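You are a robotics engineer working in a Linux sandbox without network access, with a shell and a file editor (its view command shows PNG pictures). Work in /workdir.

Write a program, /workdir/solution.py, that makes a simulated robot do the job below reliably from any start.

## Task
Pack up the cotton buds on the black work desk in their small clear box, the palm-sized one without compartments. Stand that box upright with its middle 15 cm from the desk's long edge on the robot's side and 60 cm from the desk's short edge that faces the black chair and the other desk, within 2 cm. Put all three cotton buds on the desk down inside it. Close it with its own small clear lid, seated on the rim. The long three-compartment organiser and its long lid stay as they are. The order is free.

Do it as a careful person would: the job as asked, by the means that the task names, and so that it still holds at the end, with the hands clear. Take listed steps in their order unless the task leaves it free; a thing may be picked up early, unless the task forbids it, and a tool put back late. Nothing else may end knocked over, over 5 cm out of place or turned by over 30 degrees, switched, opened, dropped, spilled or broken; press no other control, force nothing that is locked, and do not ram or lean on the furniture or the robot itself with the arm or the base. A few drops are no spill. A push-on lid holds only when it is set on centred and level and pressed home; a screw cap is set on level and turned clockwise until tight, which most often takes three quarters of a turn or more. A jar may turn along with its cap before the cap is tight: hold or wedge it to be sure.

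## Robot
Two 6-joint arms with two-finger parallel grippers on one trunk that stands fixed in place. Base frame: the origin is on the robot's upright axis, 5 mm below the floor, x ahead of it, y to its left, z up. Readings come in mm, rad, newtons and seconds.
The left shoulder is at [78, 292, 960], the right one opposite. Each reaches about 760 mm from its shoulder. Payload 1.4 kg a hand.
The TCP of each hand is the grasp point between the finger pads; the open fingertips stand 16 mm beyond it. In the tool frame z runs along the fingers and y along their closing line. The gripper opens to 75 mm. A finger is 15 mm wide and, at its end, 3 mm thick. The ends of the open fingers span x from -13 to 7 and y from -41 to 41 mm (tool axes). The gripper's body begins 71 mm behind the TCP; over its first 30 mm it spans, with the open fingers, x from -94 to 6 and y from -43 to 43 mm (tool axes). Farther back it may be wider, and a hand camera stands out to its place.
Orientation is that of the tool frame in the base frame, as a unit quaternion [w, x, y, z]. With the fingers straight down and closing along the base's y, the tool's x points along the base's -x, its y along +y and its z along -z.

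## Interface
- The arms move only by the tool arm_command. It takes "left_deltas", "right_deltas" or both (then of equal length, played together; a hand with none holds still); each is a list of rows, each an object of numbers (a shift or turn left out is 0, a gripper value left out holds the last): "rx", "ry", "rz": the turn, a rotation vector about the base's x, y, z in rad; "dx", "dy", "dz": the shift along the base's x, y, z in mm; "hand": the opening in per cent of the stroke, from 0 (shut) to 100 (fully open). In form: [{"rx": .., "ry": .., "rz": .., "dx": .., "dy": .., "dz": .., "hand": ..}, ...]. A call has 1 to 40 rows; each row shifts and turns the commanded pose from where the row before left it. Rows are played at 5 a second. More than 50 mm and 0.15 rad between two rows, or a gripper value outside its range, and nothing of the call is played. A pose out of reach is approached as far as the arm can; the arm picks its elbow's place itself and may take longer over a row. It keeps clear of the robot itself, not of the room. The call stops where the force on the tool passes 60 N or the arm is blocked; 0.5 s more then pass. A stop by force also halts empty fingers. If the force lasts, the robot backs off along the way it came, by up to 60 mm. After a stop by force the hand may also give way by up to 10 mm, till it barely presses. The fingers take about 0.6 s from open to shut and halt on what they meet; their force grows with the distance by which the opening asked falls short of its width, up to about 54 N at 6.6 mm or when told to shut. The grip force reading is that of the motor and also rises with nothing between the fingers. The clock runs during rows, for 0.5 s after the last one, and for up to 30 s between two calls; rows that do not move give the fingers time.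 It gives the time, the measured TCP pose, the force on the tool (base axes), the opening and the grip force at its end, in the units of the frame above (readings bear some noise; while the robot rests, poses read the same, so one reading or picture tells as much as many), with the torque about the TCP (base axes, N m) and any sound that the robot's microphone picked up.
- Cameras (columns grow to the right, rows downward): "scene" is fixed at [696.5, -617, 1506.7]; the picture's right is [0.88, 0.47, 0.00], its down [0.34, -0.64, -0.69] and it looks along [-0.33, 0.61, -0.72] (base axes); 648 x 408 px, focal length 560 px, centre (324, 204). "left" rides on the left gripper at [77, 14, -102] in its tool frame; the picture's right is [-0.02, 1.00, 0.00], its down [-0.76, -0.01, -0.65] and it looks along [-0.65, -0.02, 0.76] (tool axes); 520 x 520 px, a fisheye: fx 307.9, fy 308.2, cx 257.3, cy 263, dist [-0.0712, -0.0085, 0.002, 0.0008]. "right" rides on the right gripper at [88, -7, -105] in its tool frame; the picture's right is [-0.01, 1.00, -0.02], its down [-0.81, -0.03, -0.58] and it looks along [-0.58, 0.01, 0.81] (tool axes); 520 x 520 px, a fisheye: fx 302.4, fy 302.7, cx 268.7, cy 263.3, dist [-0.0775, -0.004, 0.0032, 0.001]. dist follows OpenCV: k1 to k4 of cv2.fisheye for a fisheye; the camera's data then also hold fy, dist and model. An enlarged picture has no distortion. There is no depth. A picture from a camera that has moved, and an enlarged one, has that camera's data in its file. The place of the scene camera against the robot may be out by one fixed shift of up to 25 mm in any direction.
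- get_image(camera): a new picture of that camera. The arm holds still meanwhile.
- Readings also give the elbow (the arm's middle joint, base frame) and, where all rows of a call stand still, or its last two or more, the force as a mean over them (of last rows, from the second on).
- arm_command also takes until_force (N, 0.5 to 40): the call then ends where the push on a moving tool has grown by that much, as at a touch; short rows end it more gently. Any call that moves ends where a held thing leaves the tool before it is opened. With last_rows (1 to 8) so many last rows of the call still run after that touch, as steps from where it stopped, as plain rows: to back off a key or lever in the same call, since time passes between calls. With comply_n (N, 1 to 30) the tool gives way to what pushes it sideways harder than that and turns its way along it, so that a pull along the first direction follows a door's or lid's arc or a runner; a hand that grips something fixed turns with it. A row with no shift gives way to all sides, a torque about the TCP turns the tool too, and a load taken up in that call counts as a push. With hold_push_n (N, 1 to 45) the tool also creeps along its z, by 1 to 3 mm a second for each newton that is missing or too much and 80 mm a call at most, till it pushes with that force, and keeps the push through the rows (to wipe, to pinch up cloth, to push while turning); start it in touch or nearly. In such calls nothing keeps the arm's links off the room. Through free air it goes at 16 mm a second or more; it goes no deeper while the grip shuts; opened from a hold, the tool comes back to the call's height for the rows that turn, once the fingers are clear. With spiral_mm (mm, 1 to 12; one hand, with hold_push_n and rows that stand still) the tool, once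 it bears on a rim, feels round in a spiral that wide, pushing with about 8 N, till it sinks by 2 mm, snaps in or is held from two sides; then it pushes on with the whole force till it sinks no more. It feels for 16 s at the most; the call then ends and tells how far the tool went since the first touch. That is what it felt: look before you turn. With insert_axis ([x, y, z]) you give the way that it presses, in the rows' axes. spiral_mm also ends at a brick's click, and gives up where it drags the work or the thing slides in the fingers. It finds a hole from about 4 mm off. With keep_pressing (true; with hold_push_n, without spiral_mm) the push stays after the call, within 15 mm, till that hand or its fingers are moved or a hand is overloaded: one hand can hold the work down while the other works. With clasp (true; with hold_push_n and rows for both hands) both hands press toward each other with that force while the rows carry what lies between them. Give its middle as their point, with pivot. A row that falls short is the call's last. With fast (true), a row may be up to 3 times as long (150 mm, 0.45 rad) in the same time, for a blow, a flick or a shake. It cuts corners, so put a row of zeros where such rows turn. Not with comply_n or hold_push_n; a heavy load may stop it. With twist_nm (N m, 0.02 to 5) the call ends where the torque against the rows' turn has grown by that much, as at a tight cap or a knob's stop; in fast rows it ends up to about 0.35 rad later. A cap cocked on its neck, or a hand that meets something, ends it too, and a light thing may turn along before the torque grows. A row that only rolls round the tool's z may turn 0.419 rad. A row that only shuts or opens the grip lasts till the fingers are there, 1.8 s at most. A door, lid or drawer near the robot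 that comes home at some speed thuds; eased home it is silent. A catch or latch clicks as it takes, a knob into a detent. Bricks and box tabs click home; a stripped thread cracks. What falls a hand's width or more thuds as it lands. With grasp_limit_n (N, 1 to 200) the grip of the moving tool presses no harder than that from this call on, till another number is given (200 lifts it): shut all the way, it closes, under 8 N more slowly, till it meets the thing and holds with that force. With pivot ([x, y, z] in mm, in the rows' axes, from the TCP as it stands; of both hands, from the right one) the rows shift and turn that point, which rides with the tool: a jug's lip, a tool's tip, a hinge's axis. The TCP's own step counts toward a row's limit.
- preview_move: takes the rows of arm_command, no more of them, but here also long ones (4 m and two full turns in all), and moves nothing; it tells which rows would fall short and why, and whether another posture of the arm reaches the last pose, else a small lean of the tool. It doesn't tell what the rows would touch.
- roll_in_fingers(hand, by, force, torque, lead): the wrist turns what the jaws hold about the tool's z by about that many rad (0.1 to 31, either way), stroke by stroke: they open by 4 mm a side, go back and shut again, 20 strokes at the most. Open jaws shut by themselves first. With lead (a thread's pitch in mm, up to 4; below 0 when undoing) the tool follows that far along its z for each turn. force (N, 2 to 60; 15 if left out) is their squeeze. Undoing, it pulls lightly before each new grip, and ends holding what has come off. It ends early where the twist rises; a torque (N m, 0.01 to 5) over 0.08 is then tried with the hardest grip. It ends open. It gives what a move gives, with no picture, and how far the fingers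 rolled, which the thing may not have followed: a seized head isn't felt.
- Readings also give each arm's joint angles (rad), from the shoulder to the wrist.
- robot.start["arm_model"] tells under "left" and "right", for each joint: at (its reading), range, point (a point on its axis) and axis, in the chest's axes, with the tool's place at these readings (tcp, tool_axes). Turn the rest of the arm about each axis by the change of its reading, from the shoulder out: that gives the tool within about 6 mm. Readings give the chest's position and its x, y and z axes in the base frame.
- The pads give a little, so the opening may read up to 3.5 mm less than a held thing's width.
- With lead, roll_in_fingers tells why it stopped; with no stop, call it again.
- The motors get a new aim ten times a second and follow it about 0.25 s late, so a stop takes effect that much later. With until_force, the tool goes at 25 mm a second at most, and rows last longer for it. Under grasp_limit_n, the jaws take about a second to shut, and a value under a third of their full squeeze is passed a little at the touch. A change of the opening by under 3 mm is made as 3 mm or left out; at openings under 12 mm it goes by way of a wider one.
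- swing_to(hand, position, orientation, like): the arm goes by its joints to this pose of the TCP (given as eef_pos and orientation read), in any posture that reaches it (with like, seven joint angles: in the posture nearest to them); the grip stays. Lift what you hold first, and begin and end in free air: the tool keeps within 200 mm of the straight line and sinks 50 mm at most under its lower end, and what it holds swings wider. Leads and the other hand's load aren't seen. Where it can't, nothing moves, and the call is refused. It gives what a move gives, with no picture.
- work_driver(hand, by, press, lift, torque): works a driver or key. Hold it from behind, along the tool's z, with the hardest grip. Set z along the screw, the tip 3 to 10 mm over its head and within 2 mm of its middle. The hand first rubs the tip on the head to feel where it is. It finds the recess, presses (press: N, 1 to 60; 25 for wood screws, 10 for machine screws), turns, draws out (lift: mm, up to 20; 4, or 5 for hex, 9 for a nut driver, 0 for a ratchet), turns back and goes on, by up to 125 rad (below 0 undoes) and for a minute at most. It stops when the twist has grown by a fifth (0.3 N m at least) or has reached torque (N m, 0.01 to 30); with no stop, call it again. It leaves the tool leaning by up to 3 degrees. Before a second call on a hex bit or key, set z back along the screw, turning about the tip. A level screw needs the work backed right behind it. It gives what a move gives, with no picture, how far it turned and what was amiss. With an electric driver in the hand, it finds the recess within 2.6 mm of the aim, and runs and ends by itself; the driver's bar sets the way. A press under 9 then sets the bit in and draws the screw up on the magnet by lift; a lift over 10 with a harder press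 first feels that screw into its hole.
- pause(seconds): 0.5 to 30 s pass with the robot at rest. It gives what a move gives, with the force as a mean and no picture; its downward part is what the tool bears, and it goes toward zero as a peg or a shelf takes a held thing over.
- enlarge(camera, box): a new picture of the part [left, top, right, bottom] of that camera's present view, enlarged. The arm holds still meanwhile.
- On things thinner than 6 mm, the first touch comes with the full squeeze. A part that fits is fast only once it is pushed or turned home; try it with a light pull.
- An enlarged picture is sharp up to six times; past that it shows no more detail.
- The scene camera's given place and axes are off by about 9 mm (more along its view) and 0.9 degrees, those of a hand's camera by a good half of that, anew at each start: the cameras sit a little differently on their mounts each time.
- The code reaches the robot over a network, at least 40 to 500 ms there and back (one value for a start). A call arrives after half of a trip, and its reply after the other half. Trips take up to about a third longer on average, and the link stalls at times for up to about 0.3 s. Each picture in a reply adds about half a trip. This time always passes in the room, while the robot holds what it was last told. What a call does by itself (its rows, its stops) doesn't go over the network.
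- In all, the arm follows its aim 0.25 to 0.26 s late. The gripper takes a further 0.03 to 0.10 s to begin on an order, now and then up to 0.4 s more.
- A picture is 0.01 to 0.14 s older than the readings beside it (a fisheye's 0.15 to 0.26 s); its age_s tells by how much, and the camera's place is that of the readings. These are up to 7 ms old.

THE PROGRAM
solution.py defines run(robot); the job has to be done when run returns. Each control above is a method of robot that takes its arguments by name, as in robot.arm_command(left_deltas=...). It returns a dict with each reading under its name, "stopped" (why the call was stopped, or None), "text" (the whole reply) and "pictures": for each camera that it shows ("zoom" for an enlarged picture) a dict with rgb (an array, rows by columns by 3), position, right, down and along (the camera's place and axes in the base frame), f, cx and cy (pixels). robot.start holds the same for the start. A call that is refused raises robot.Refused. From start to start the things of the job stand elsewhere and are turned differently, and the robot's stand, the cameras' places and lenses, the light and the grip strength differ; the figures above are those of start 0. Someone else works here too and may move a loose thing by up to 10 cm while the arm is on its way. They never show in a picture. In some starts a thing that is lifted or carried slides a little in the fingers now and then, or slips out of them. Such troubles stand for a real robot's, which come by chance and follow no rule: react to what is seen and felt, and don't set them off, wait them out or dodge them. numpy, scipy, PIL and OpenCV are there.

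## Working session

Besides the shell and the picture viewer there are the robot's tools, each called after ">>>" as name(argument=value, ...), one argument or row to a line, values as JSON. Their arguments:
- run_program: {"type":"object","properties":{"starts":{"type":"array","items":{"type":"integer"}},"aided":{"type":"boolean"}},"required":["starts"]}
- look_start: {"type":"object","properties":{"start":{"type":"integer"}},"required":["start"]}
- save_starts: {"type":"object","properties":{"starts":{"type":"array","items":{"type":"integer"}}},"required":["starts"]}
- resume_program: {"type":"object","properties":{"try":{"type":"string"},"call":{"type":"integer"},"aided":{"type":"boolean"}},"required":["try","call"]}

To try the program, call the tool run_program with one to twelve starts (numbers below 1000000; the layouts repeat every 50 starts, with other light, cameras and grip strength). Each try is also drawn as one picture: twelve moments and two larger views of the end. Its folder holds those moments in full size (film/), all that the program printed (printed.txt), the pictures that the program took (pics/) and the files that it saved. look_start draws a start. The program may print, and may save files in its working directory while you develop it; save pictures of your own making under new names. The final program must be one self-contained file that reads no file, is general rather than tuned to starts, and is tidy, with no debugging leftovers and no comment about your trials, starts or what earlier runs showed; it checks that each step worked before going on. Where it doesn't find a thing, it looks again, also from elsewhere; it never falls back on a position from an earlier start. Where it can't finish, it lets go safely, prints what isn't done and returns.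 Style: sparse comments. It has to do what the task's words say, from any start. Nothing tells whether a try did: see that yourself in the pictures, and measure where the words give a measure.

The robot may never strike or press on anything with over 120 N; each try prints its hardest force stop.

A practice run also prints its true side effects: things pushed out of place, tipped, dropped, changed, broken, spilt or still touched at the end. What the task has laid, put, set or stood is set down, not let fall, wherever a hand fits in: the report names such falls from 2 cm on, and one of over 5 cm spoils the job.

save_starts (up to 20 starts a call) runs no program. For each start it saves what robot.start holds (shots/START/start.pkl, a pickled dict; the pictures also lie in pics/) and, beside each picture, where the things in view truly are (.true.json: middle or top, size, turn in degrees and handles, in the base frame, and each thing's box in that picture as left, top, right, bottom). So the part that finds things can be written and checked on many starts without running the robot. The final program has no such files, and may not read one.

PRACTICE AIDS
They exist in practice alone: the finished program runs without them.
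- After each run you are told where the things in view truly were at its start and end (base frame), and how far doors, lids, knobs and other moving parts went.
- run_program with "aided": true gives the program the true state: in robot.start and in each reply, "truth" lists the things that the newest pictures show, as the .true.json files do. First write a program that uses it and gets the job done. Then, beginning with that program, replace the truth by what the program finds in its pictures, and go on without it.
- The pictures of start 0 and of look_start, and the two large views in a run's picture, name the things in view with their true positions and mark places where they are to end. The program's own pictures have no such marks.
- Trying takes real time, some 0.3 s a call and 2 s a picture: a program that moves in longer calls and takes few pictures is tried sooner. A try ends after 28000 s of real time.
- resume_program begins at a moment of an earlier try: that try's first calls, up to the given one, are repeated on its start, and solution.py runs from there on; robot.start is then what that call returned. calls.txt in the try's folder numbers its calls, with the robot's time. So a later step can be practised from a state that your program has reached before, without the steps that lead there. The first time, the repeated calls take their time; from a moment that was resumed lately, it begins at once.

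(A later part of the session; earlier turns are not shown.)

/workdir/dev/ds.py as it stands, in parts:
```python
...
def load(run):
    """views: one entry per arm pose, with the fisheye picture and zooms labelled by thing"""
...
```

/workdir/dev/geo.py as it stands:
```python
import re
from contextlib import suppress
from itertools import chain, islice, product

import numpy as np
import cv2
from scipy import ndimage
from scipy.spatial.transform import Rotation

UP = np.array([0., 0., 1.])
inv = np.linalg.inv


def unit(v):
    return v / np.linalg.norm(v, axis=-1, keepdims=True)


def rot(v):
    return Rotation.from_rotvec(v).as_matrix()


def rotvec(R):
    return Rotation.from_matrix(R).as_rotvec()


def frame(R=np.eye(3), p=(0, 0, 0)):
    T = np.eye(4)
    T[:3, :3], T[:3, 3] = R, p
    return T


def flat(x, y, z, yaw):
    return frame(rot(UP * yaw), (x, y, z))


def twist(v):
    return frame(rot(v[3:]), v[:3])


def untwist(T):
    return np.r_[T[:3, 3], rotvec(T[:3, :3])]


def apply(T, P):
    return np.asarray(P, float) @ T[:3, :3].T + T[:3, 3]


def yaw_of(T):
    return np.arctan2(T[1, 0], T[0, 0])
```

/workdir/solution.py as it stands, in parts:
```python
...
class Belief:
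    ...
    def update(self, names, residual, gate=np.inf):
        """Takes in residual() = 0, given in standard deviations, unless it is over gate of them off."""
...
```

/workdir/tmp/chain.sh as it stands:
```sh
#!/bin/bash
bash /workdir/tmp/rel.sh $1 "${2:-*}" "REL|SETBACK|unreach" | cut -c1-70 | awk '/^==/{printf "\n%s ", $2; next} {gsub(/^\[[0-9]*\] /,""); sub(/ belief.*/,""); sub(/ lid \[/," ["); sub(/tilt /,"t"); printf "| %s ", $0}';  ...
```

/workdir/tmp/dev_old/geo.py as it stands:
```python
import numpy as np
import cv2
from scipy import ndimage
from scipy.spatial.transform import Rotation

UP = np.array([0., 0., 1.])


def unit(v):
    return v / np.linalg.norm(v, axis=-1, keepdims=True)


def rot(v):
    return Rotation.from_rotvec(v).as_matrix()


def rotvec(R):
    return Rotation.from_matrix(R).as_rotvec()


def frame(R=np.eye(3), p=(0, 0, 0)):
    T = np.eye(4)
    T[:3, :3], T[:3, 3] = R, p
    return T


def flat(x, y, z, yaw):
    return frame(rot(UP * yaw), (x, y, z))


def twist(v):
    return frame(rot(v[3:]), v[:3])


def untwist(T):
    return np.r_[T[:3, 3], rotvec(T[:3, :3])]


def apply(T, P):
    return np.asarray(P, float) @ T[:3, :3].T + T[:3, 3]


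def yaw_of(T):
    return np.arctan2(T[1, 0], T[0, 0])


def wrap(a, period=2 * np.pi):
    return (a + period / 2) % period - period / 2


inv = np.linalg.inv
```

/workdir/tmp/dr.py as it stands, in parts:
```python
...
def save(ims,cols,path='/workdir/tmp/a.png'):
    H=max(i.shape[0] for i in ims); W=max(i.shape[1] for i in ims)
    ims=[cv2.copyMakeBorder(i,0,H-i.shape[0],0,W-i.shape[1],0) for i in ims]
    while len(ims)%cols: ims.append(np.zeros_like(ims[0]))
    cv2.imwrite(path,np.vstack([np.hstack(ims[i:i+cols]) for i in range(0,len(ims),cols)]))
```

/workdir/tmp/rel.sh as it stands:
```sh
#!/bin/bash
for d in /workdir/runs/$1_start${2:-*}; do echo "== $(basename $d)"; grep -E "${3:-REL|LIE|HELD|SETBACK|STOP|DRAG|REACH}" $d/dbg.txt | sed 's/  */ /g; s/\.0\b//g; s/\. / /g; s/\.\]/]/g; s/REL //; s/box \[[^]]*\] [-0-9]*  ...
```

```bash
cd /workdir && grep -n "BOX = \|LID = \|class Shell" -A12 dev/vis.py | head -60; python3 - <<'E'
import json,glob
f=sorted(glob.glob('shots/0/pics/*scene*.true.json'))[0]
d=json.load(open(f))
for t in (d if isinstance(d,list) else d.get('things',d)):
    if 'cotton' in str(t): print(t)
E
```

```text
74:class Shell:
75-    """Outer shape of the box or lid: rounded rectangles stacked over the middle of its foot."""
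76-
77-    def __init__(self, name, size, rings):
78-        self.name, self.size = name, np.array(size, float)
79-        self.points = np.vstack([ring(*r) for r in rings])
80-        self.footprint = np.array(list(product(*np.linspace(-self.size[:2], self.size[:2], 7).T / 2, [0])))
81-
82-    def gap(self, T, points):
83-        """Level distance from the shell at T to the nearest of the points."""
84-        outside = abs(apply(inv(T), points)[:, :2]) - self.size[:2] / 2
85-        return np.linalg.norm(np.maximum(outside, 0), axis=1).min(initial=999)
86-
--
88:BOX = Shell('box', (88, 60, 20), [(85.6, 57.6, 2.8, 0), (88, 60, 4, 1.2), (88, 60, 4, 18.8), (85.6, 57.6, 2.8, 20)])
89:LID = Shell('lid', (95, 67, 9), [(92.7, 64.9, 4.2, 0), (94.7, 66.9, 5.2, 0.7), (94.7, 66.9, 5.2, 6.3),
90-                                 (93.1, 65.3, 4.4, 8.2), (89.4, 61.6, 2.5, 9)])
91-
92-
93-def mate(shell):
94-    return LID if shell is BOX else BOX
95-
96-
97-def outline(shell, T, eye, spacing=1.5):
98-    """Points on the silhouette as seen from eye, with its tangents and outward normals."""
99-    P = apply(T, shell.points)
100-    w = unit(P.mean(axis=0) - eye)
101-    u = unit(np.cross(w, T[:3, 0] + 0.3 * T[:3, 1]))
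{'name': 'cotton bud box', 'centre': [475.0, -127.0, 765.0], 'size': [88.0, 60.0, 20.0], 'yaw': 4.0, 'tilt': 0, 'foot_top_z': [755.0, 775.0], 'box': [300, 252, 364, 303]}
{'name': 'cotton bud', 'centre': [407.0, 264.0, 757.0], 'size': [73.0, 5.0, 4.0], 'yaw': -177.0, 'tilt': 0, 'foot_top_z': [755.0, 759.0], 'box': [372, 129, 406, 140]}
{'name': 'cotton bud', 'centre': [415.0, -27.0, 757.0], 'size': [73.0, 5.0, 4.0], 'yaw': -77.0, 'tilt': 0, 'foot_top_z': [755.0, 759.0], 'box': [321, 212, 334, 242]}
{'name': 'cotton bud', 'centre': [514.0, 349.0, 757.0], 'size': [73.0, 5.0, 4.0], 'yaw': 104.0, 'tilt': 0, 'foot_top_z': [755.0, 759.0], 'box': [449, 117, 453, 139]}
{'name': 'cotton bud box lid', 'centre': [588.0, -124.0, 760.0], 'size': [95.0, 67.0, 9.0], 'yaw': -56.0, 'tilt': 0, 'foot_top_z': [755.0, 764.0], 'box': [371, 279, 425, 336]}
```

```bash
cd /workdir && cat runs/056_start51/printed.txt | head -20 | cut -c1-200; cat runs/057_start51/printed.txt | head -20| cut -c1-200; ls runs/078_start42; wc -l runs/078_start42/calls.txt; sed -n 285,420p runs/078_start42/calls.txt | cut -c1-150
```

```text
Not done: the box was moved
VERDICT goal [-3. 11.] buds 0 lid [  3. -11.  12.] 6 setbacks 6 sets 1 presses 10
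Not done: the box was moved
VERDICT goal [ 4. 47.] buds 0 lid [  1. -11.  12.] 6 setbacks 6 sets 1 presses 11
calls.txt
film
film.png
pics
printed.txt
solution.py
700 runs/078_start42/calls.txt
285 735.1 s enlarge
286 738.9 s arm_command
287 741.6 s arm_command
288 743.8 s arm_command
289 745.7 s arm_command
290 749.5 s arm_command
291 749.7 s enlarge
292 750.3 s enlarge
293 754.2 s arm_command
294 756.9 s arm_command
295 758.3 s arm_command
296 760.0 s arm_command
297 762.0 s arm_command
298 765.7 s arm_command
299 766.9 s arm_command
300 768.8 s arm_command
301 770.6 s arm_command
302 774.7 s arm_command
303 774.9 s enlarge
304 779.7 s arm_command
305 779.9 s enlarge
306 786.0 s arm_command
307 786.2 s enlarge
308 794.3 s arm_command
309 794.4 s enlarge
310 800.3 s arm_command
311 801.6 s arm_command
312 803.4 s arm_command
313 805.3 s arm_command
314 810.1 s arm_command
315 810.3 s enlarge
316 816.0 s arm_command
317 817.8 s arm_command
318 822.5 s arm_command
319 824.3 s arm_command
320 827.8 s arm_command
321 827.9 s enlarge
322 832.6 s arm_command
323 832.7 s enlarge
324 838.9 s arm_command
325 839.1 s enlarge
326 847.2 s arm_command
327 847.4 s enlarge
328 853.0 s arm_command
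329 854.2 s arm_command
330 856.0 s arm_command
331 857.9 s arm_command
332 862.8 s arm_command
333 862.9 s enlarge
334 868.4 s arm_command
335 870.2 s arm_command
336 874.9 s arm_command
337 876.8 s arm_command
338 880.2 s arm_command
339 880.4 s enlarge
340 884.9 s arm_command
341 885.0 s enlarge
342 891.4 s arm_command
343 891.6 s enlarge
344 899.9 s arm_command
345 900.0 s enlarge
346 906.5 s arm_command
347 909.3 s arm_command
348 912.2 s arm_command
349 914.6 s arm_command
350 916.7 s arm_command
351 918.3 s arm_command
352 921.6 s arm_command
353 921.7 s enlarge
354 923.8 s arm_command
355 927.1 s arm_command
356 928.7 s arm_command
357 930.4 s arm_command
358 932.4 s arm_command
359 935.7 s arm_command
360 935.8 s enlarge
361 940.3 s arm_command
362 940.5 s enlarge
363 946.9 s arm_command
364 947.0 s enlarge
365 955.4 s arm_command
366 955.5 s enlarge
367 962.5 s arm_command
368 965.4 s arm_command
369 967.8 s arm_command
370 969.9 s arm_command
371 971.3 s arm_command
372 974.0 s arm_command
373 978.4 s arm_command
374 979.6 s arm_command
375 980.9 s arm_command
376 982.1 s arm_command
377 983.4 s arm_command
378 984.6 s arm_command
379 985.9 s arm_command
380 992.5 s arm_command
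381 994.4 s arm_command
382 996.4 s arm_command
383 1001.7 s arm_command
384 1001.9 s enlarge
385 1008.5 s arm_command
386 1011.1 s arm_command
387 1013.0 s arm_command
388 1017.6 s arm_command
389 1019.5 s arm_command
390 1024.3 s arm_command
391 1024.5 s enlarge
392 1029.5 s arm_command
393 1029.7 s enlarge
394 1035.9 s arm_command
395 1036.0 s enlarge
396 1044.3 s arm_command
397 1044.4 s enlarge
398 1050.4 s arm_command
399 1051.7 s arm_command
400 1053.5 s arm_command
401 1055.3 s arm_command
402 1059.4 s arm_command
403 1059.6 s enlarge
404 1065.6 s arm_command
405 1067.4 s arm_command
406 1072.1 s arm_command
407 1074.0 s arm_command
408 1078.8 s arm_command
409 1079.0 s enlarge
410 1083.2 s arm_command
411 1083.4 s enlarge
412 1089.4 s arm_command
413 1089.6 s enlarge
414 1097.7 s arm_command
415 1097.8 s enlarge
416 1104.9 s arm_command
417 1107.5 s arm_command
418 1110.0 s arm_command
419 1112.2 s arm_command
420 1113.9 s arm_command
```

```bash
cd /workdir && grep -E "STATE|REL (FREE|NUDGE|PRESSED|FREED)|LIE|TIP |SETBACK" runs/072_start327/dbg.txt | sed 's/  */ /g' | cut -c1-170; grep -E "STATE|REL (FREE|NUDGE|PRESSED|FREED)|LIE|TIP |SETBACK" runs/058_start117/dbg.txt | sed 's/  */ /g' | cut -c1-170
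```

```text
[224] REL FREE box [475.0, -132.0] 5.0 lid [-3. -4. 15.] 0.0 tilt 6 [15. 35.] belief [-0. -1.]
[229] REL NUDGE box [471.0, -92.0] 5.0 lid [-4. 0. 13.] 0.0 tilt 3 [15. 30.] belief [ 1. -3.]
[237] LIE 7.48 17.88 [-4.17 0.26 56.85]
[243] REL NUDGE box [507.0, -89.0] 3.0 lid [-4. 0. 13.] 0.0 tilt 3 [15. 30.] belief [ 6. -2.]
[250] REL PRESSED box [508.0, -89.0] 3.0 lid [-4. 0. 12.] 1.0 tilt 3 [15. 30.] belief [-1. -2.]
[258] LIE 6.24 18.08 [-3.59 0.03 56.89]
[263] REL NUDGE box [551.0, -88.0] 0.0 lid [-4. 0. 12.] 0.0 tilt 3 [15. 30.] belief [-2. -2.]
[271] REL PRESSED box [553.0, -88.0] 0.0 lid [-5. 0. 12.] 1.0 tilt 3 [15. 30.] belief [-1. -2.]
[288] LIE 6.91 17.44 [-3.84 0.42 56.87]
[296] SETBACK the box was moved
[309] LIE 6.29 16.51 [-3.52 0.33 56.89]
[315] TIP [-40.07 4.38 3.49 0. -0. -1.2 ]
[318] STATE TIPPED [506.0, -223.0, 802.0] tilts 57 54 foot 759.0 rel [-4.2 0.3 11.8] [-3. -6. 2.] tcp [401. 392. 828.] 66.6
[320] STATE PUSHED [507.0, -224.0, 802.0] tilts 57 54 foot 759.0 rel [-4.2 0.3 11.8] [-3. -6. 7.] tcp [403. 392. 827.] 66.6
[322] STATE PUSHED [508.0, -224.0, 802.0] tilts 57 54 foot 759.0 rel [-4.2 0.3 11.8] [-5. -5. 12.] tcp [404. 392. 826.] 66.6
[324] STATE PUSHED [508.0, -224.0, 802.0] tilts 58 54 foot 759.0 rel [-4.4 0.2 11.8] [-3. -2. 16.] tcp [412. 385. 825.] 66.6
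[326] STATE PUSHED [508.0, -225.0, 802.0] tilts 58 54 foot 759.0 rel [-4.4 0.2 11.8] [-1. 3. 22.] tcp [413. 385. 825.] 66.6
[328] STATE PUSHED [509.0, -226.0, 801.0] tilts 58 54 foot 759.0 rel [-3.6 0.2 11.2] [-4. -2. 24.] tcp [415. 385. 823.] 66.6
[330] STATE PUSHED [509.0, -226.0, 801.0] tilts 57 54 foot 759.0 rel [-0. 0.2 12.8] [-5. -0. 28.] tcp [410. 391. 820.] 66.6
[334] REL FREED box [491.0, -187.0] -67.0 lid [ 0. 0. 12.] -1.0 tilt 3 [16. 29.] belief [-1. -5.]
[342] REL PRESSED box [492.0, -186.0] -67.0 lid [ 0. 0. 10.] -1.0 tilt 0 [15. 25.] belief [-3. -5.]
[350] LIE 1.29 14.94 [ 0.04 0.56 57. ]
[152] SETBACK a bud was moved
[189] REL FREE box [366.0, 6.0] 6.0 lid [-2. 5. 14.] 0.0 tilt 6 [14. 34.] belief [-0. -2.]
[194] REL NUDGE box [371.0, -28.0] 6.0 lid [-4. 0. 12.] 0.0 tilt 3 [14. 29.] belief [ 0. -5.]
[202] LIE 6.1 16.7 [-3.11 -0.1 56.91]
[207] REL NUDGE box [415.0, -23.0] 7.0 lid [-3. -1. 12.] -1.0 tilt 3 [14. 29.] belief [-2. 1.]
[214] REL PRESSED box [415.0, -23.0] 7.0 lid [-3. 0. 12.] 0.0 tilt 3 [14. 29.] belief [2. 1.]
[222] LIE 6.23 16.84 [-3.06 -0.27 56.9 ]
[227] REL NUDGE box [457.0, -17.0] 9.0 lid [-3. 0. 12.] -1.0 tilt 3 [14. 29.] belief [1. 0.]
[234] REL PRESSED box [458.0, -17.0] 8.0 lid [-3. 0. 12.] 0.0 tilt 3 [14. 29.] belief [1. 2.]
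[242] LIE 6.58 17.05 [-3.45 -0.23 56.88]
[251] SETBACK the box was moved
[264] LIE 6.41 17.1 [-3.48 -0.38 56.87]
[269] TIP [-28.53 6.15 2.9 -0. -0. 0.8 ]
[272] STATE TIPPED [449.0, 15.0, 792.0] tilts 58 55 foot 749.0 rel [-3.5 -0.2 11.4] [-3. 6. 2.] tcp [ 300. -344. 813.] 66.4
[274] STATE PUSHED [450.0, 15.0, 791.0] tilts 58 55 foot 749.0 rel [-3.1 0.4 12.1] [-1. 5. 6.] tcp [ 301. -344. 812.] 66.4
[276] STATE PUSHED [450.0, 16.0, 791.0] tilts 59 55 foot 748.0 rel [-1.7 0. 12.7] [-2. 4. 9.] tcp [ 298. -349. 809.] 66.4
[278] STATE PUSHED [450.0, 16.0, 791.0] tilts 58 56 foot 748.0 rel [ 0.2 0.2 11.7] [-2. 1. 13.] tcp [ 305. -343. 807.] 66.4
[280] STATE PUSHED [450.0, 16.0, 791.0] tilts 56 56 foot 749.0 rel [0.7 0.4 9.9] [-5. 4. 17.] tcp [ 304. -343. 805.] 66.4
[282] STATE PUSHED [450.0, 17.0, 791.0] tilts 56 56 foot 749.0 rel [0.7 0.5 9.9] [-4. -0. 23.] tcp [ 311. -337. 804.] 66.4
[284] STATE PUSHED [450.0, 17.0, 791.0] tilts 56 56 foot 749.0 rel [0.7 0.5 9.9] [-7. 1. 26.] tcp [ 311. -335. 803.] 66.4
[286] STATE PUSHED [451.0, 17.0, 791.0] tilts 56 56 foot 749.0 rel [0.7 0.4 9.9] [-7. 2. 29.] tcp [ 306. -339. 798.] 66.4
[288] STATE PUSHED [451.0, 17.0, 791.0] tilts 56 56 foot 749.0 rel [0.7 0.4 9.9] [-7. 1. 34.] tcp [ 307. -338. 797.] 66.4
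[290] STATE PUSHED [451.0, 18.0, 791.0] tilts 56 56 foot 749.0 rel [ 0.2 -0.2 9.3] [-10. 4. 38.] tcp [ 307. -338. 796.] 66.4
[294] REL FREED box [433.0, -13.0] 53.0 lid [0. 0. 9.] 0.0 tilt 0 [15. 24.] belief [-3. 8.]
[301] REL PRESSED box [434.0, -13.0] 53.0 lid [0. 0. 9.] 0.0 tilt 0 [15. 24.] belief [0. 3.]
[309] LIE 0.64 14.4 [ 0.14 0.24 57. ]
```

```bash
cd /workdir && rm -rf runs/00[1-9]_* runs/0[1-4][0-9]_* && df -h . | tail -1 && cat > tmp/probe.py <<'E'
import numpy as np
from scipy.spatial.transform import Rotation
def run(robot):
    s = robot.start
    print({k: s[k] for k in s if 'eef' in k or 'force' in k or 'width' in k or 'orient' in k})
    r = robot.get_image(camera='scene')
    T = {t['name']: t for t in r['truth']}
    for c in ('left', 'right'):
        T.update({t['name']: t for t in robot.get_image(camera=c)['truth']})
    for n in ('cotton bud box', 'cotton bud box lid'):
        print(T.get(n))
    p = r['pictures']['scene']
    d = np.array(T['cotton bud box lid']['centre']) - p['position']
    uv = np.array([d @ p['right'], d @ p['down']]) / (d @ p['along']) * p['f'] + (p['cx'], p['cy'])
    robot.enlarge(camera='scene', box=np.r_[uv - 55, uv + 55].astype(int).tolist())
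E
cp tmp/probe.py solution.py
```

```text
/dev/vda        252G   21G   61G  26% /
```

>>> resume_program(
  try="078_start42",
  call=379,
  aided=true,
)

```text
start 42: the program ran to its end; ended at 987 s after 4 calls; force stops 0; side effects: bud box tipped; bud box lid is still touched; picture: runs/081_start42/film.png
truly, at the start (base frame, mm): cotton bud box middle [425.0, -257.0, 763.0], turned -3.0 degrees; work desk top [736.0, 31.0, 753.0], turned -91.0 degrees; cotton bud middle [553.0, 216.0, 755.0], turned -42.0 degrees; cotton bud middle [412.0, -52.0, 755.0], turned 125.0 degrees; cotton bud middle [646.0, 118.0, 755.0], turned -170.0 degrees; cotton bud box lid middle [654.0, -6.0, 758.0], turned 2.0 degrees
truly, at the end (base frame, mm): cotton bud box middle [492.0, 193.0, 796.0], turned 51.0 degrees; work desk top [736.0, 31.0, 753.0], turned -91.0 degrees; cotton bud middle [500.0, 185.0, 790.0], turned 51.0 degrees; cotton bud middle [479.0, 202.0, 790.0], turned 45.0 degrees; cotton bud middle [486.0, 196.0, 790.0], turned -133.0 degrees; cotton bud box lid middle [497.0, 199.0, 805.0], turned 50.0 degrees; practice tile middle [678.0, 318.0, 758.0], turned -50.0 degrees; clear box lid middle [883.0, 109.0, 760.0], turned -93.0 degrees; pink bead pouch middle [814.0, -48.0, 757.0]; nail lamp middle [741.0, 527.0, 798.0], turned -91.0 degrees
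truly, parts that move: sixty second key slides from 0 (shut) to 2 (open) mm: -0 at the start, -0 to -0 on the way, -0 at the end; thirty second key slides from 0 (shut) to 2 (open) mm: -0 at the start, -0 to -0 on the way, -0 at the end
{'left_eef_pos': [497.2, 202.1, 808.4], 'left_orientation': [-0.096, -0.412, 0.905, -0.048], 'left_contact_force': [-2.3, -3.2, 23.4], 'left_grip_width': 66.7, 'left_gripper_force': 21.8, 'right_eef_pos': [282.1, -445.1, 980.4], 'right_orientation': [0.039, -0.013, 0.999, 0.016], 'right_contact_force': [2.1, -0.8, 2.1], 'right_grip_width': 74.9, 'right_gripper_force': 0.0}
{'name': 'cotton bud box', 'centre': [492.0, 192.0, 796.0], 'size': [88.0, 60.0, 20.0], 'yaw': 50.0, 'tilt': 59, 'foot_top_z': [753.0, 839.0]}
{'name': 'cotton bud box lid', 'centre': [497.0, 199.0, 805.0], 'size': [95.0, 67.0, 9.0], 'yaw': 50.0, 'tilt': 56, 'foot_top_z': [763.0, 847.0]}
```

```bash
cd /workdir && ls runs/081_start42/pics | tail; cat tmp/pm.py; python3 -c "
from PIL import Image
import glob
fs=sorted(glob.glob('runs/081_start42/pics/*.png'))[-4:]
print(fs)
a=Image.open([f for f in fs if 'zoom' in f][0]).convert('RGB').resize((700,700));b=Image.open([f for f in fs if 'left' in f][0]).convert('RGB').resize((700,700))
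m=Image.new('RGB',(1400,700));m.paste(a,(0,0));m.paste(b,(700,0));m.save('tmp/a.png')"
```

```text
433_scene.json
433_scene.png
434_left.json
434_left.png
435_right.json
435_right.png
436_zoom.json
436_zoom.png
import sys,glob,os,cv2,numpy as np
run,cols,size=sys.argv[1],int(sys.argv[2]),int(sys.argv[3]); want=list(map(int,sys.argv[4:]))
calls=[l.split() for l in open('runs/%s/calls.txt'%run)]
nums=[int(c[0]) for c in calls if c[3] in('enlarge','get_image')]
files=[f for f in sorted(glob.glob('runs/%s/pics/*.png'%run),key=lambda f:int(os.path.basename(f).split('_')[0])) if not os.path.basename(f).startswith('000')]
print(len(nums),len(files)); M=dict(zip(nums,files)); T=[]
if len(want)==2: want=[n for n in nums if want[0]<=n<=want[1]]
for n in want:
    im=cv2.imread(M[n]); s=size/max(im.shape[:2]); im=cv2.resize(im,None,fx=s,fy=s,interpolation=cv2.INTER_AREA)
    t=np.zeros((size,size,3),np.uint8); t[:im.shape[0],:im.shape[1]]=im[:size,:size]; cv2.putText(t,str(n),(3,16),0,.55,(0,255,255),2); T.append(t)
while len(T)%cols: T.append(T[0]*0)
cv2.imwrite('tmp/a.png',np.vstack([np.hstack(T[i:i+cols]) for i in range(0,len(T),cols)]))
['runs/081_start42/pics/433_scene.png', 'runs/081_start42/pics/434_left.png', 'runs/081_start42/pics/435_right.png', 'runs/081_start42/pics/436_zoom.png']
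```

View /workdir/tmp/a.png

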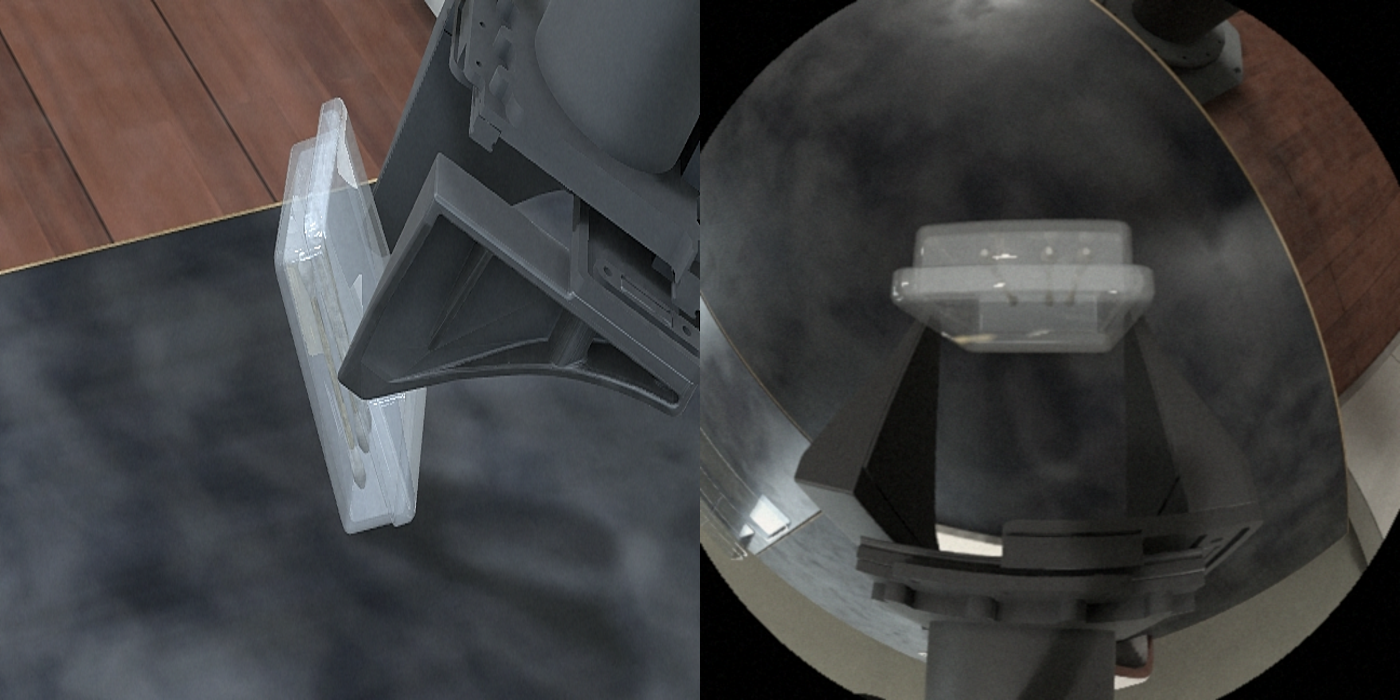

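```bash
cd /workdir && for r in 058_start101 058_start51 052_start121 071_start261 070_start218; do echo == $r; grep -E "STATE|REL (FREE|NUDGE|PRESSED|FREED)|LIE|TIP |SETBACK|TAKE" runs/$r/dbg.txt | sed 's/  */ /g; s/\.0\b//g; s/belief.*//' | cut -c1-130 | head -24; done; python3 - <<'E'
import pickle
L=pickle.load(open('/workdir/runs/072_start327/log.pkl','rb'))
import re
for i in range(215,345):
    n,k,r=L[i]
    for l in r['text'].split('\n'):
        if re.search('sound|click|hear|thud',l): print(i,l[:200])
E
```

```text
== 058_start101
[76] TAKE box right 0.1 59.8 [ 1.86 1.45 17.66] [-1.5 -0.1 3.3]
[154] TAKE lid right 0.3 66.6 [-1.56 -0.77 18.41] [-0.2 -0.3 1.3]
[163] REL FREE box [363, 2] 0 lid [-3. -4. 14.] 1 tilt 6 [14. 35.] 
[169] REL NUDGE box [363, 36] 3 lid [-4. 0. 12.] 0 tilt 3 [15. 30.] 
[177] LIE 5.89 18.26 [-3.3 -0.36 56.9 ]
[178] SETBACK a pose was out of reach
[186] LIE 5.83 18.37 [-3.17 -0.37 56.91]
[187] SETBACK a pose was out of reach
[195] LIE 5.67 18.25 [-3.25 -0.36 56.91]
[201] TAKE lid right 0.1 66.6 [-1.05 -1.23 14.1 ] [-0.8 -0.3 1.2]
[204] SETBACK the box was moved
[217] LIE 5.91 18.25 [-3.25 -0.4 56.91]
[224] TAKE lid right 0.7 66.6 [-11.76 -0.31 15.17] [ 0.1 -1.7 1.5]
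[225] TIP [ 2.24 -16.61 1.75 -0. 0. -0.4 ]
[228] STATE TIPPED [393, 9, 802] tilts 57 54 foot 758 rel [-4.3 -0.8 11.8] [-2. -2. 1.] tcp [378. 125. 829.] 66.3
[230] STATE PUSHED [393, 8, 801] tilts 57 54 foot 758 rel [-5.3 0.1 12.1] [1. 1. 8.] tcp [380. 125. 827.] 66.3
[232] STATE PUSHED [393, 8, 801] tilts 58 54 foot 758 rel [-4.5 -0.8 11.7] [-3. -1. 9.] tcp [380. 124. 826.] 66.3
[234] STATE PUSHED [393, 8, 801] tilts 57 54 foot 758 rel [-4.3 -0.7 11.8] [ 3. 5. 14.] tcp [379. 130. 824.] 66.3
[236] STATE PUSHED [393, 7, 800] tilts 56 53 foot 758 rel [-4.9 -0.6 12.4] [-4. -1. 18.] tcp [377. 136. 822.] 66.3
[238] STATE PUSHED [393, 6, 800] tilts 56 53 foot 758 rel [-4. -0.3 11.9] [-5. 0. 22.] tcp [373. 148. 820.] 66.3
[240] STATE PUSHED [402, -10, 768] tilts 0 0 foot 758 rel [0. 0. 9.] [-1. 4. 14.] tcp [381. 130. 781.] 67
[244] REL FREED box [377, 15] -19 lid [ 0. 0. 10.] 0 tilt 0 [15. 24.] 
[252] REL PRESSED box [376, 15] -19 lid [ 1. 0. 10.] 0 tilt 0 [15. 24.] 
[260] LIE 0.89 15.56 [ 0.14 -0.36 57. ]
== 058_start51
[71] TAKE box right 0.1 59.7 [ 0.73 1.11 17.97] [-1.1 0.3 4.3]
[143] TAKE lid right 0.3 66.7 [-3.19 0.26 17.95] [0.9 0.7 3.2]
[152] REL FREE box [365, 0] 0 lid [-3. -3. 14.] 0 tilt 6 [14. 35.] 
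[157] REL NUDGE box [363, 34] 3 lid [-4. 0. 12.] 1 tilt 3 [15. 30.] 
[165] LIE 5.64 18.08 [-3.21 0.03 56.91]
[166] SETBACK a pose was out of reach
[174] LIE 5.64 17.8 [-3.19 0.06 56.91]
[175] SETBACK a pose was out of reach
[183] LIE 5.59 18.02 [-3.17 0.04 56.91]
[188] TAKE lid right 0.1 66.7 [-0.13 -0.45 14.81] [-0.5 -0.2 0.1]
[191] SETBACK the box was moved
[204] LIE 6.34 18.29 [-3.63 -0.33 56.88]
[208] TAKE lid right 0.7 66.7 [-10.19 -0.72 14.85] [-2. -1.3 1.6]
[209] TIP [ 4.41 -15.1 1.61 0. -0. -0.4 ]
[212] STATE TIPPED [394, 8, 802] tilts 58 54 foot 758 rel [-4. -0.8 12.5] [-4. -4. 1.] tcp [385. 111. 827.] 66.3
[214] STATE PUSHED [394, 8, 801] tilts 58 55 foot 758 rel [-4. -0.8 12.5] [-6. -6. 5.] tcp [386. 112. 826.] 66.3
[216] STATE PUSHED [395, 7, 801] tilts 58 55 foot 758 rel [-4.1 0.1 12.3] [ 0. 4. 10.] tcp [388. 111. 824.] 66.3
[218] STATE PUSHED [395, 6, 801] tilts 58 55 foot 758 rel [-0.9 -0.4 11.7] [-7. -3. 12.] tcp [388. 117. 821.] 66.3
[220] STATE PUSHED [393, 5, 800] tilts 55 55 foot 758 rel [ 0.8 -0.5 9.9] [-3. 0. 16.] tcp [384. 122. 816.] 66.3
[222] STATE PUSHED [394, 4, 800] tilts 55 55 foot 758 rel [ 0.8 -0.5 9.9] [-1. 4. 20.] tcp [385. 121. 816.] 66.3
[224] STATE PUSHED [394, 3, 800] tilts 56 56 foot 758 rel [ 0.6 -0.4 9.9] [-5. -0. 25.] tcp [384. 126. 814.] 66.3
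[226] STATE PUSHED [394, 2, 800] tilts 55 55 foot 758 rel [ 0.8 -0.4 9.9] [-5. 0. 28.] tcp [384. 125. 813.] 66.3
[228] STATE PUSHED [395, 1, 800] tilts 55 55 foot 758 rel [ 0.8 -0.4 9.9] [-3. 5. 31.] tcp [384. 123. 808.] 66.3
[230] STATE PUSHED [396, 0, 799] tilts 55 55 foot 758 rel [-0. -0.4 10.4] [-6. 2. 35.] tcp [386. 121. 806.] 66.3
== 052_start121
[81] TAKE box right 0.1 59.8 [ 0.7 -0.94 18.75] [-0.2 0. 3.8]
[150] TAKE box left 0.1 59.8 [ 1.86 -0.2 18.76] [-0.3 0.5 3.3]
[188] TAKE lid left 0.1 66.7 [ 0.3 -0.12 18.37] [ 2. -0.2 3.6]
[199] REL FREE box [415, 158] -3 lid [-5. 2. 14.] 0 tilt 6 [14. 34.] 
[204] REL NUDGE box [409, 120] 0 lid [-5. 0. 12.] -1 tilt 4 [14. 30.] 
[209] REL NUDGE box [451, 118] -2 lid [-6. 0. 12.] -1 tilt 4 [14. 30.] 
[217] LIE [ 6.69 6.96 10.18] 17.77 [-3.8 -0.76 56.87]
[222] REL PRESSED box [451, 118] -2 lid [-5. 0. 12.] 0 tilt 3 [14. 29.] 
[230] LIE [5.78 6.45 7.64] 17.41 [-3.55 0.35 56.89]
[235] REL NUDGE box [489, 117] -1 lid [-5. 0. 12.] -1 tilt 3 [14. 29.] 
[243] LIE [5.54 6.68 7.75] 17.36 [-3.94 0.03 56.86]
[249] TAKE lid left 0.7 66.7 [-10.08 -0.08 12.39] [-1.8 0.6 1.6]
[250] TIP [-53.19 -2.98 3. -0. 0. 0.8 ]
[258] REL FREED box [423, 113] -137 lid [ 3. 2. -12.] 0 tilt 180 [-4. 5.] 
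== 071_start261
[53] TAKE box right 0.2 59.7 [-0.08 0.52 18.5 ] [-7.6 -1.3 1.3]
[84] TAKE box left 0.3 59.7 [-1.17 0.12 18.87] [-5. 3.4 2.9]
[114] TAKE lid left 0.3 66.7 [-2.65 0.54 18.93] [-5.2 1.2 3.1]
[121] SETBACK injected slip
[146] LIE 15.11 17.42 [-4.81 -6.05 56.44]
[153] REL NUDGE box [471, 100] 2 lid [-19. -11. 13.] -2 tilt 7 [12. 34.] 
[161] LIE 6.67 16.11 [-3.85 0.34 56.87]
[168] REL NUDGE box [477, 131] -8 lid [-20. 2. 11.] 0 tilt 4 [13. 29.] 
[177] REL PRESSED box [477, 131] -8 lid [-20. 2. 11.] 0 tilt 4 [13. 29.] 
[185] LIE 5.93 17.8 [-3.23 0.02 56.91]
[190] TAKE lid left 0.1 66.7 [-0.45 -0. 14.01] [ 3.2 -1.5 2. ]
[193] SETBACK the box was moved
[206] LIE 5.91 17.25 [-3.18 -0.04 56.91]
[211] TAKE lid left 0.7 66.7 [-9.35 -0.26 16.71] [-0.6 0. 2.1]
[212] TIP [-18.46 -5.31 2.76 0. 0. 1.2 ]
[216] SETBACK injected slip
[229] LIE 6.43 17.49 [-1.83 -2.6 56.87]
[237] REL NUDGE box [494, 128] 60 lid [-1. -2. 12.] 1 tilt 3 [14. 29.] 
[248] REL PRESSED box [494, 128] 60 lid [-1. -2. 12.] 1 tilt 3 [14. 29.] 
[256] LIE 6.46 17.39 [-1.64 -2.98 56.88]
[263] TAKE lid left 0.1 66.7 [ 0.05 1.45 16.45] [-6.2 1.4 1.5]
[267] SETBACK injected slip
[280] LIE 6.21 17.35 [-1.53 -3.18 56.89]
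[286] TAKE lid left 0.7 66.7 [-9.73 -0.42 12.92] [ 1.3 -1.9 1.1]
== 070_start218
[59] SETBACK injected slip
[87] SETBACK injected slip
[110] SETBACK injected slip
[130] SETBACK the bud is not in the fingers
[232] TAKE box right 0.1 59.7 [ 0.43 -1.12 17.36] [-4. -2.5 2.4]
[253] TAKE lid right 0.1 66.5 [ 1.37 1. 17.91] [-0.9 -0.2 2.6]
[263] REL FREE box [428, 36] 4 lid [-4. -4. 15.] 0 tilt 6 [14. 35.] 
[268] REL NUDGE box [424, 71] 5 lid [-12. 27. 12.] 10 tilt 8 [11. 33.] 
[276] LIE 14.04 18.18 [-4.7 7.11 56.36]
[282] TAKE lid right 0.35 67.7 [-3.76 3.01 15.72] [-0.4 -0.4 1. ]
[289] SETBACK injected slip
[302] LIE 12.52 21.16 [-5.08 1.16 56.63]
[307] REL NUDGE box [452, 71] 2 lid [ 0. 7. 12.] 0 tilt 5 [14. 30.] 
[315] LIE 8.38 21.36 [ 2.29 3.76 56.83]
[316] SETBACK a pose was out of reach
[324] LIE 9.23 20.87 [ 1.34 -2.03 56.62]
[332] REL NUDGE box [452, 71] 2 lid [ 0. 7. 12.] 0 tilt 5 [14. 30.] 
[342] REL PRESSED box [446, 115] 7 lid [-1. 10. 12.] 0 tilt 6 [14. 30.] 
[367] LIE 8.08 17.48 [-0.16 5.4 56.73]
[375] REL NUDGE box [448, 115] 7 lid [-1. 10. 12.] 1 tilt 6 [14. 30.] 
[384] REL PRESSED box [448, 115] 7 lid [-1. 10. 12.] 1 tilt 6 [14. 30.] 
[392] LIE 0.97 14.52 [-0.4 -0.27 57. ]
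```

```bash
cd /workdir && for r in 050 052 058 062 065 067 070 071 072 073 074 075 079; do bash tmp/chain.sh $r; done 2>&1 | python3 -c "
import sys,re
from collections import Counter
for l in sys.stdin:
    p=[s.strip() for s in l.split('|')]
    for a,b in zip(p[1:],p[2:]):
        m=re.match(r'NUDGE \[ ?(-?\d+) (-?\d+) (-?\d+)\] (-?\d+) t(\d+) \[(\d+) (\d+)\]',a)
        if m and int(m[1])<-1 and abs(int(m[2]))<=2 and int(m[5])<=4:
            print(m[6],m[7],a[6:],'->',b,p[0])
" | sort | awk '{print}' | cut -c1-110
```

```text
13 29 [-15 1 11] 0 t4 [13 29] -> NUDGE [ 0 0 11] 0 t2 [15 27] 058_start171
13 29 [-20 2 11] 0 t4 [13 29] -> PRESSED [-20 2 11] 0 t4 [13 29] 071_start261
14 29 [-2 -1 12] 0 t3 [14 29] -> NUDGE [ 0 0 11] 0 t1 [15 27] 062_start125
14 29 [-3 -1 12] -1 t3 [14 29] -> PRESSED [-3 0 12] 0 t3 [14 29] 058_start117
14 29 [-3 -1 12] 0 t3 [14 29] -> NUDGE [ 0 0 11] 0 t2 [15 28] 075_start326
14 29 [-3 -1 12] 0 t3 [14 29] -> NUDGE [ 0 0 12] 0 t1 [16 27] 074_start371
14 29 [-3 0 12] -1 t3 [14 29] -> PRESSED [-3 0 12] 0 t3 [14 29] 058_start117
14 29 [-3 0 12] 0 t3 [14 29] -> NUDGE [ 0 -1 12] 0 t2 [16 27] 058_start21
14 29 [-3 0 12] 0 t3 [14 29] -> NUDGE [ 0 0 11] 0 t1 [16 27] 067_start221
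14 29 [-3 0 12] 0 t3 [14 29] -> NUDGE [ 1 1 11] 0 t2 [15 28] 065_start212
14 29 [-3 1 11] 0 t3 [14 29] -> NUDGE [ 1 1 11] 0 t2 [14 27] 050_start24
14 29 [-3 1 12] 0 t3 [14 29] -> NUDGE [ 0 -1 11] 0 t2 [15 27] 065_start204
14 29 [-3 1 12] 0 t3 [14 29] -> NUDGE [ 1 0 11] 0 t2 [15 27] 065_start214
14 29 [-4 -1 11] 0 t3 [14 29] -> NUDGE [ 0 -1 11] 0 t1 [16 26] 075_start325
14 29 [-4 -1 11] 0 t3 [14 29] -> NUDGE [ 0 0 12] 0 t2 [15 28] 052_start75
14 29 [-4 -1 12] 0 t3 [14 29] -> NUDGE [ 0 0 11] 0 t3 [15 28] 072_start321
14 29 [-4 0 12] 0 t3 [14 29] -> NUDGE [ 0 0 11] 0 t3 [15 28] 072_start304
14 29 [-4 0 12] 0 t3 [14 29] -> NUDGE [ 0 0 12] 0 t1 [16 28] 070_start217
14 29 [-4 0 12] 0 t3 [14 29] -> NUDGE [ 0 0 12] 0 t3 [15 29] 052_start112
14 29 [-4 0 12] 0 t3 [14 29] -> NUDGE [ 0 1 10] 0 t2 [15 26] 065_start203
14 29 [-4 0 12] 0 t3 [14 29] -> NUDGE [ 0 1 11] 0 t2 [15 28] 065_start213
14 29 [-4 0 12] 0 t3 [14 29] -> NUDGE [ 1 0 11] 0 t2 [15 27] 052_start104
14 29 [-4 0 12] 0 t3 [14 29] -> NUDGE [-3 -1 12] -1 t3 [14 29] 058_start117
14 29 [-4 1 11] 0 t3 [14 29] -> NUDGE [ 0 0 11] 0 t3 [14 28] 062_start120
14 29 [-5 -1 12] 0 t3 [14 29] -> NUDGE [ 0 0 11] 0 t3 [15 28] 075_start371
14 29 [-5 -1 12] 0 t3 [14 29] -> NUDGE [ 0 0 12] 0 t3 [15 29] 074_start326
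14 29 [-5 -1 12] 0 t3 [14 29] -> NUDGE [ 1 0 12] 0 t2 [16 28] 058_start121
14 29 [-5 0 12] -1 t3 [14 29] -> TIPPED [ 6 5 11] -1 t54 [12 95] 052_start121
14 29 [-5 0 12] 0 t3 [14 29] -> NUDGE [ 1 0 11] 0 t2 [15 27] 058_start71
14 29 [-5 0 12] 0 t3 [14 29] -> SETBACK a pose was out of reach 058_start109
14 29 [-5 0 12] 0 t3 [14 29] -> SETBACK a pose was out of reach 058_start109
14 29 [-5 1 11] 0 t3 [14 29] -> NUDGE [ 1 1 11] 0 t1 [15 26] 062_start124
14 29 [-6 -1 12] 0 t3 [14 29] -> NUDGE [ 0 0 12] 0 t2 [16 28] 062_start126
14 29 [-6 -2 12] 0 t3 [14 29] -> NUDGE [ 0 0 11] 0 t1 [16 27] 072_start317
14 29 [-6 1 12] 0 t3 [14 29] -> NUDGE [ 1 -1 9] 0 t0 [15 24] 071_start254
14 29 [-7 -1 11] 0 t4 [14 29] -> NUDGE [0 1 9] 0 t0 [15 24] 072_start324
14 29 [-7 0 12] 0 t3 [14 29] -> NUDGE [ 1 0 10] 0 t0 [15 25] 050_start59
14 29 [-7 1 12] 0 t4 [14 29] -> NUDGE [ 0 1 11] 0 t2 [15 28] 072_start312
14 29 [-8 0 12] 0 t4 [14 29] -> PRESSED [-8 0 12] 0 t4 [14 29] 067_start215
14 30 [-5 0 12] -1 t4 [14 30] -> NUDGE [-6 0 12] -1 t4 [14 30] 052_start121
14 30 [-6 0 12] -1 t4 [14 30] -> PRESSED [-5 0 12] 0 t3 [14 29] 052_start121
15 29 [-2 0 12] 0 t3 [15 29] -> NUDGE [ 0 0 12] 0 t1 [16 27] 062_start150
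15 29 [-2 1 12] 0 t3 [15 29] -> NUDGE [ 1 1 12] 0 t1 [16 27] 052_start106
15 29 [-3 0 12] 0 t3 [15 29] -> NUDGE [ 0 0 11] -1 t1 [15 26] 062_start129
15 29 [-3 0 12] 0 t3 [15 29] -> NUDGE [ 0 0 12] 0 t1 [16 27] 050_start65
15 29 [-3 0 12] 0 t3 [15 29] -> NUDGE [ 0 1 11] 1 t1 [15 26] 062_start158
15 29 [-3 0 12] 0 t3 [15 29] -> NUDGE [ 1 0 11] 0 t1 [16 27] 065_start207
15 29 [-3 1 12] 0 t3 [15 29] -> NUDGE [ 0 1 11] 0 t2 [15 27] 062_start128
15 29 [-3 1 12] 0 t3 [15 29] -> NUDGE [ 1 0 12] 0 t1 [17 27] 074_start308
15 29 [-3 1 12] 0 t3 [15 29] -> NUDGE [ 1 0 12] 0 t3 [15 30] 052_start110
15 29 [-4 0 12] 0 t3 [15 29] -> NUDGE [ 0 0 10] 0 t1 [15 26] 072_start300
15 29 [-4 0 12] 0 t3 [15 29] -> NUDGE [ 0 0 11] 0 t1 [15 27] 070_start219
15 29 [-4 0 12] 0 t3 [15 29] -> NUDGE [ 0 0 12] 0 t3 [15 29] 072_start308
15 29 [-4 0 12] 0 t3 [15 29] -> NUDGE [ 0 1 11] 0 t1 [15 26] 058_start109
15 29 [-4 0 12] 0 t3 [15 29] -> NUDGE [ 0 1 12] 0 t3 [15 29] 070_start222
15 29 [-4 1 12] 0 t3 [15 29] -> NUDGE [ 0 -1 12] 0 t1 [16 28] 062_start122
15 29 [-4 1 12] 0 t3 [15 29] -> NUDGE [ 0 0 10] 0 t1 [15 25] 071_start260
15 29 [-4 1 12] 0 t3 [15 29] -> NUDGE [ 0 0 10] 0 t1 [15 26] 065_start210
15 29 [-4 1 12] 0 t3 [15 29] -> NUDGE [ 0 0 11] 0 t2 [15 28] 052_start107
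15 29 [-4 1 12] 0 t3 [15 29] -> NUDGE [ 0 0 12] 0 t2 [17 28] 065_start206
15 29 [-4 1 12] 0 t3 [15 29] -> NUDGE [ 0 0 12] 0 t3 [15 29] 052_start101
15 29 [-4 1 12] 0 t3 [15 29] -> NUDGE [ 0 0 13] 0 t3 [15 30] 071_start256
15 29 [-4 1 12] 0 t3 [15 29] -> NUDGE [ 0 1 11] 0 t2 [15 28] 065_start208
15 29 [-4 1 12] 0 t3 [15 29] -> NUDGE [ 0 1 12] 0 t2 [15 28] 072_start302
15 29 [-4 1 12] 0 t3 [15 29] -> NUDGE [ 0 1 12] 0 t3 [15 28] 074_start378
15 29 [-4 1 12] 0 t3 [15 29] -> NUDGE [ 1 0 11] 0 t1 [15 26] 071_start250
15 29 [-5 -1 12] 0 t3 [15 29] -> PRESSED [-5 -1 12] 0 t3 [15 29] 072_start315
15 29 [-5 0 12] 0 t3 [15 29] -> NUDGE [ 0 0 11] 0 t2 [15 27] 050_start58
15 29 [-5 0 12] 0 t3 [15 29] -> NUDGE [ 0 0 12] -1 t2 [16 28] 052_start105
15 29 [-5 1 12] 0 t3 [15 29] -> NUDGE [ 0 0 11] 0 t1 [15 26] 072_start309
15 29 [-5 1 12] 0 t3 [15 29] -> NUDGE [ 0 0 11] 0 t2 [15 27] 071_start257
15 29 [-5 1 12] 0 t3 [15 29] -> NUDGE [ 0 0 13] 0 t1 [17 28] 050_start78
15 29 [-5 1 12] 0 t3 [15 29] -> NUDGE [ 1 0 13] 0 t2 [16 29] 074_start352
15 29 [-5 2 12] 0 t3 [15 29] -> NUDGE [ 0 0 12] 0 t2 [15 28] 062_start152
15 29 [-6 -1 12] 0 t3 [15 29] -> SETBACK a pose was out of reach 058_start115
15 29 [-6 1 12] 0 t3 [15 29] -> NUDGE [ 0 0 11] 0 t1 [15 26] 065_start202
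15 29 [-6 1 12] 0 t3 [15 29] -> NUDGE [ 0 0 12] 0 t3 [15 28] 065_start205
15 29 [-6 1 12] 0 t3 [15 29] -> NUDGE [ 0 1 10] 0 t0 [16 25] 075_start352
15 29 [-6 1 12] 0 t3 [15 29] -> NUDGE [ 0 1 10] 0 t1 [15 26] 072_start328
15 29 [-6 1 12] 0 t3 [15 29] -> NUDGE [ 1 1 11] 0 t1 [15 26] 062_start119
15 30 [-10 0 12] 0 t4 [15 30] -> NUDGE [ 0 1 11] 0 t1 [15 26] 058_start116
15 30 [-2 0 12] 0 t3 [15 30] -> NUDGE [ 0 0 12] 0 t2 [15 28] 050_start77
15 30 [-3 0 12] 0 t3 [15 30] -> NUDGE [ 0 0 12] 0 t3 [15 29] 050_start18
15 30 [-3 0 12] 0 t3 [15 30] -> NUDGE [ 1 1 12] 0 t1 [17 28] 070_start223
15 30 [-4 0 12] 0 t3 [15 30] -> NUDGE [ 0 0 12] 0 t2 [15 28] 052_start123
15 30 [-4 0 12] 0 t3 [15 30] -> NUDGE [ 1 0 13] 0 t2 [17 29] 062_start127
15 30 [-4 0 12] 0 t3 [15 30] -> PRESSED [-5 0 12] 1 t3 [15 30] 072_start327
15 30 [-4 0 12] 0 t3 [15 30] -> SETBACK a pose was out of reach 058_start101
15 30 [-4 0 12] 1 t3 [15 30] -> SETBACK a pose was out of reach 058_start51
15 30 [-4 0 13] 0 t3 [15 30] -> NUDGE [-4 0 13] 0 t3 [15 30] 072_start327
15 30 [-4 0 13] 0 t3 [15 30] -> PRESSED [-4 0 12] 1 t3 [15 30] 072_start327
15 30 [-4 1 12] 0 t3 [15 30] -> NUDGE [ 0 0 11] 0 t2 [15 27] 058_start118
15 30 [-5 0 12] 0 t3 [15 30] -> NUDGE [ 0 0 11] 1 t1 [16 27] 079_start42
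15 30 [-5 0 12] 0 t3 [15 30] -> NUDGE [ 0 1 11] 0 t1 [15 26] 067_start216
20 29 [-8 2 15] 7 t0 [20 29] -> FREE [-4 -2 14] 0 t6 [14 35] 062_start129
```

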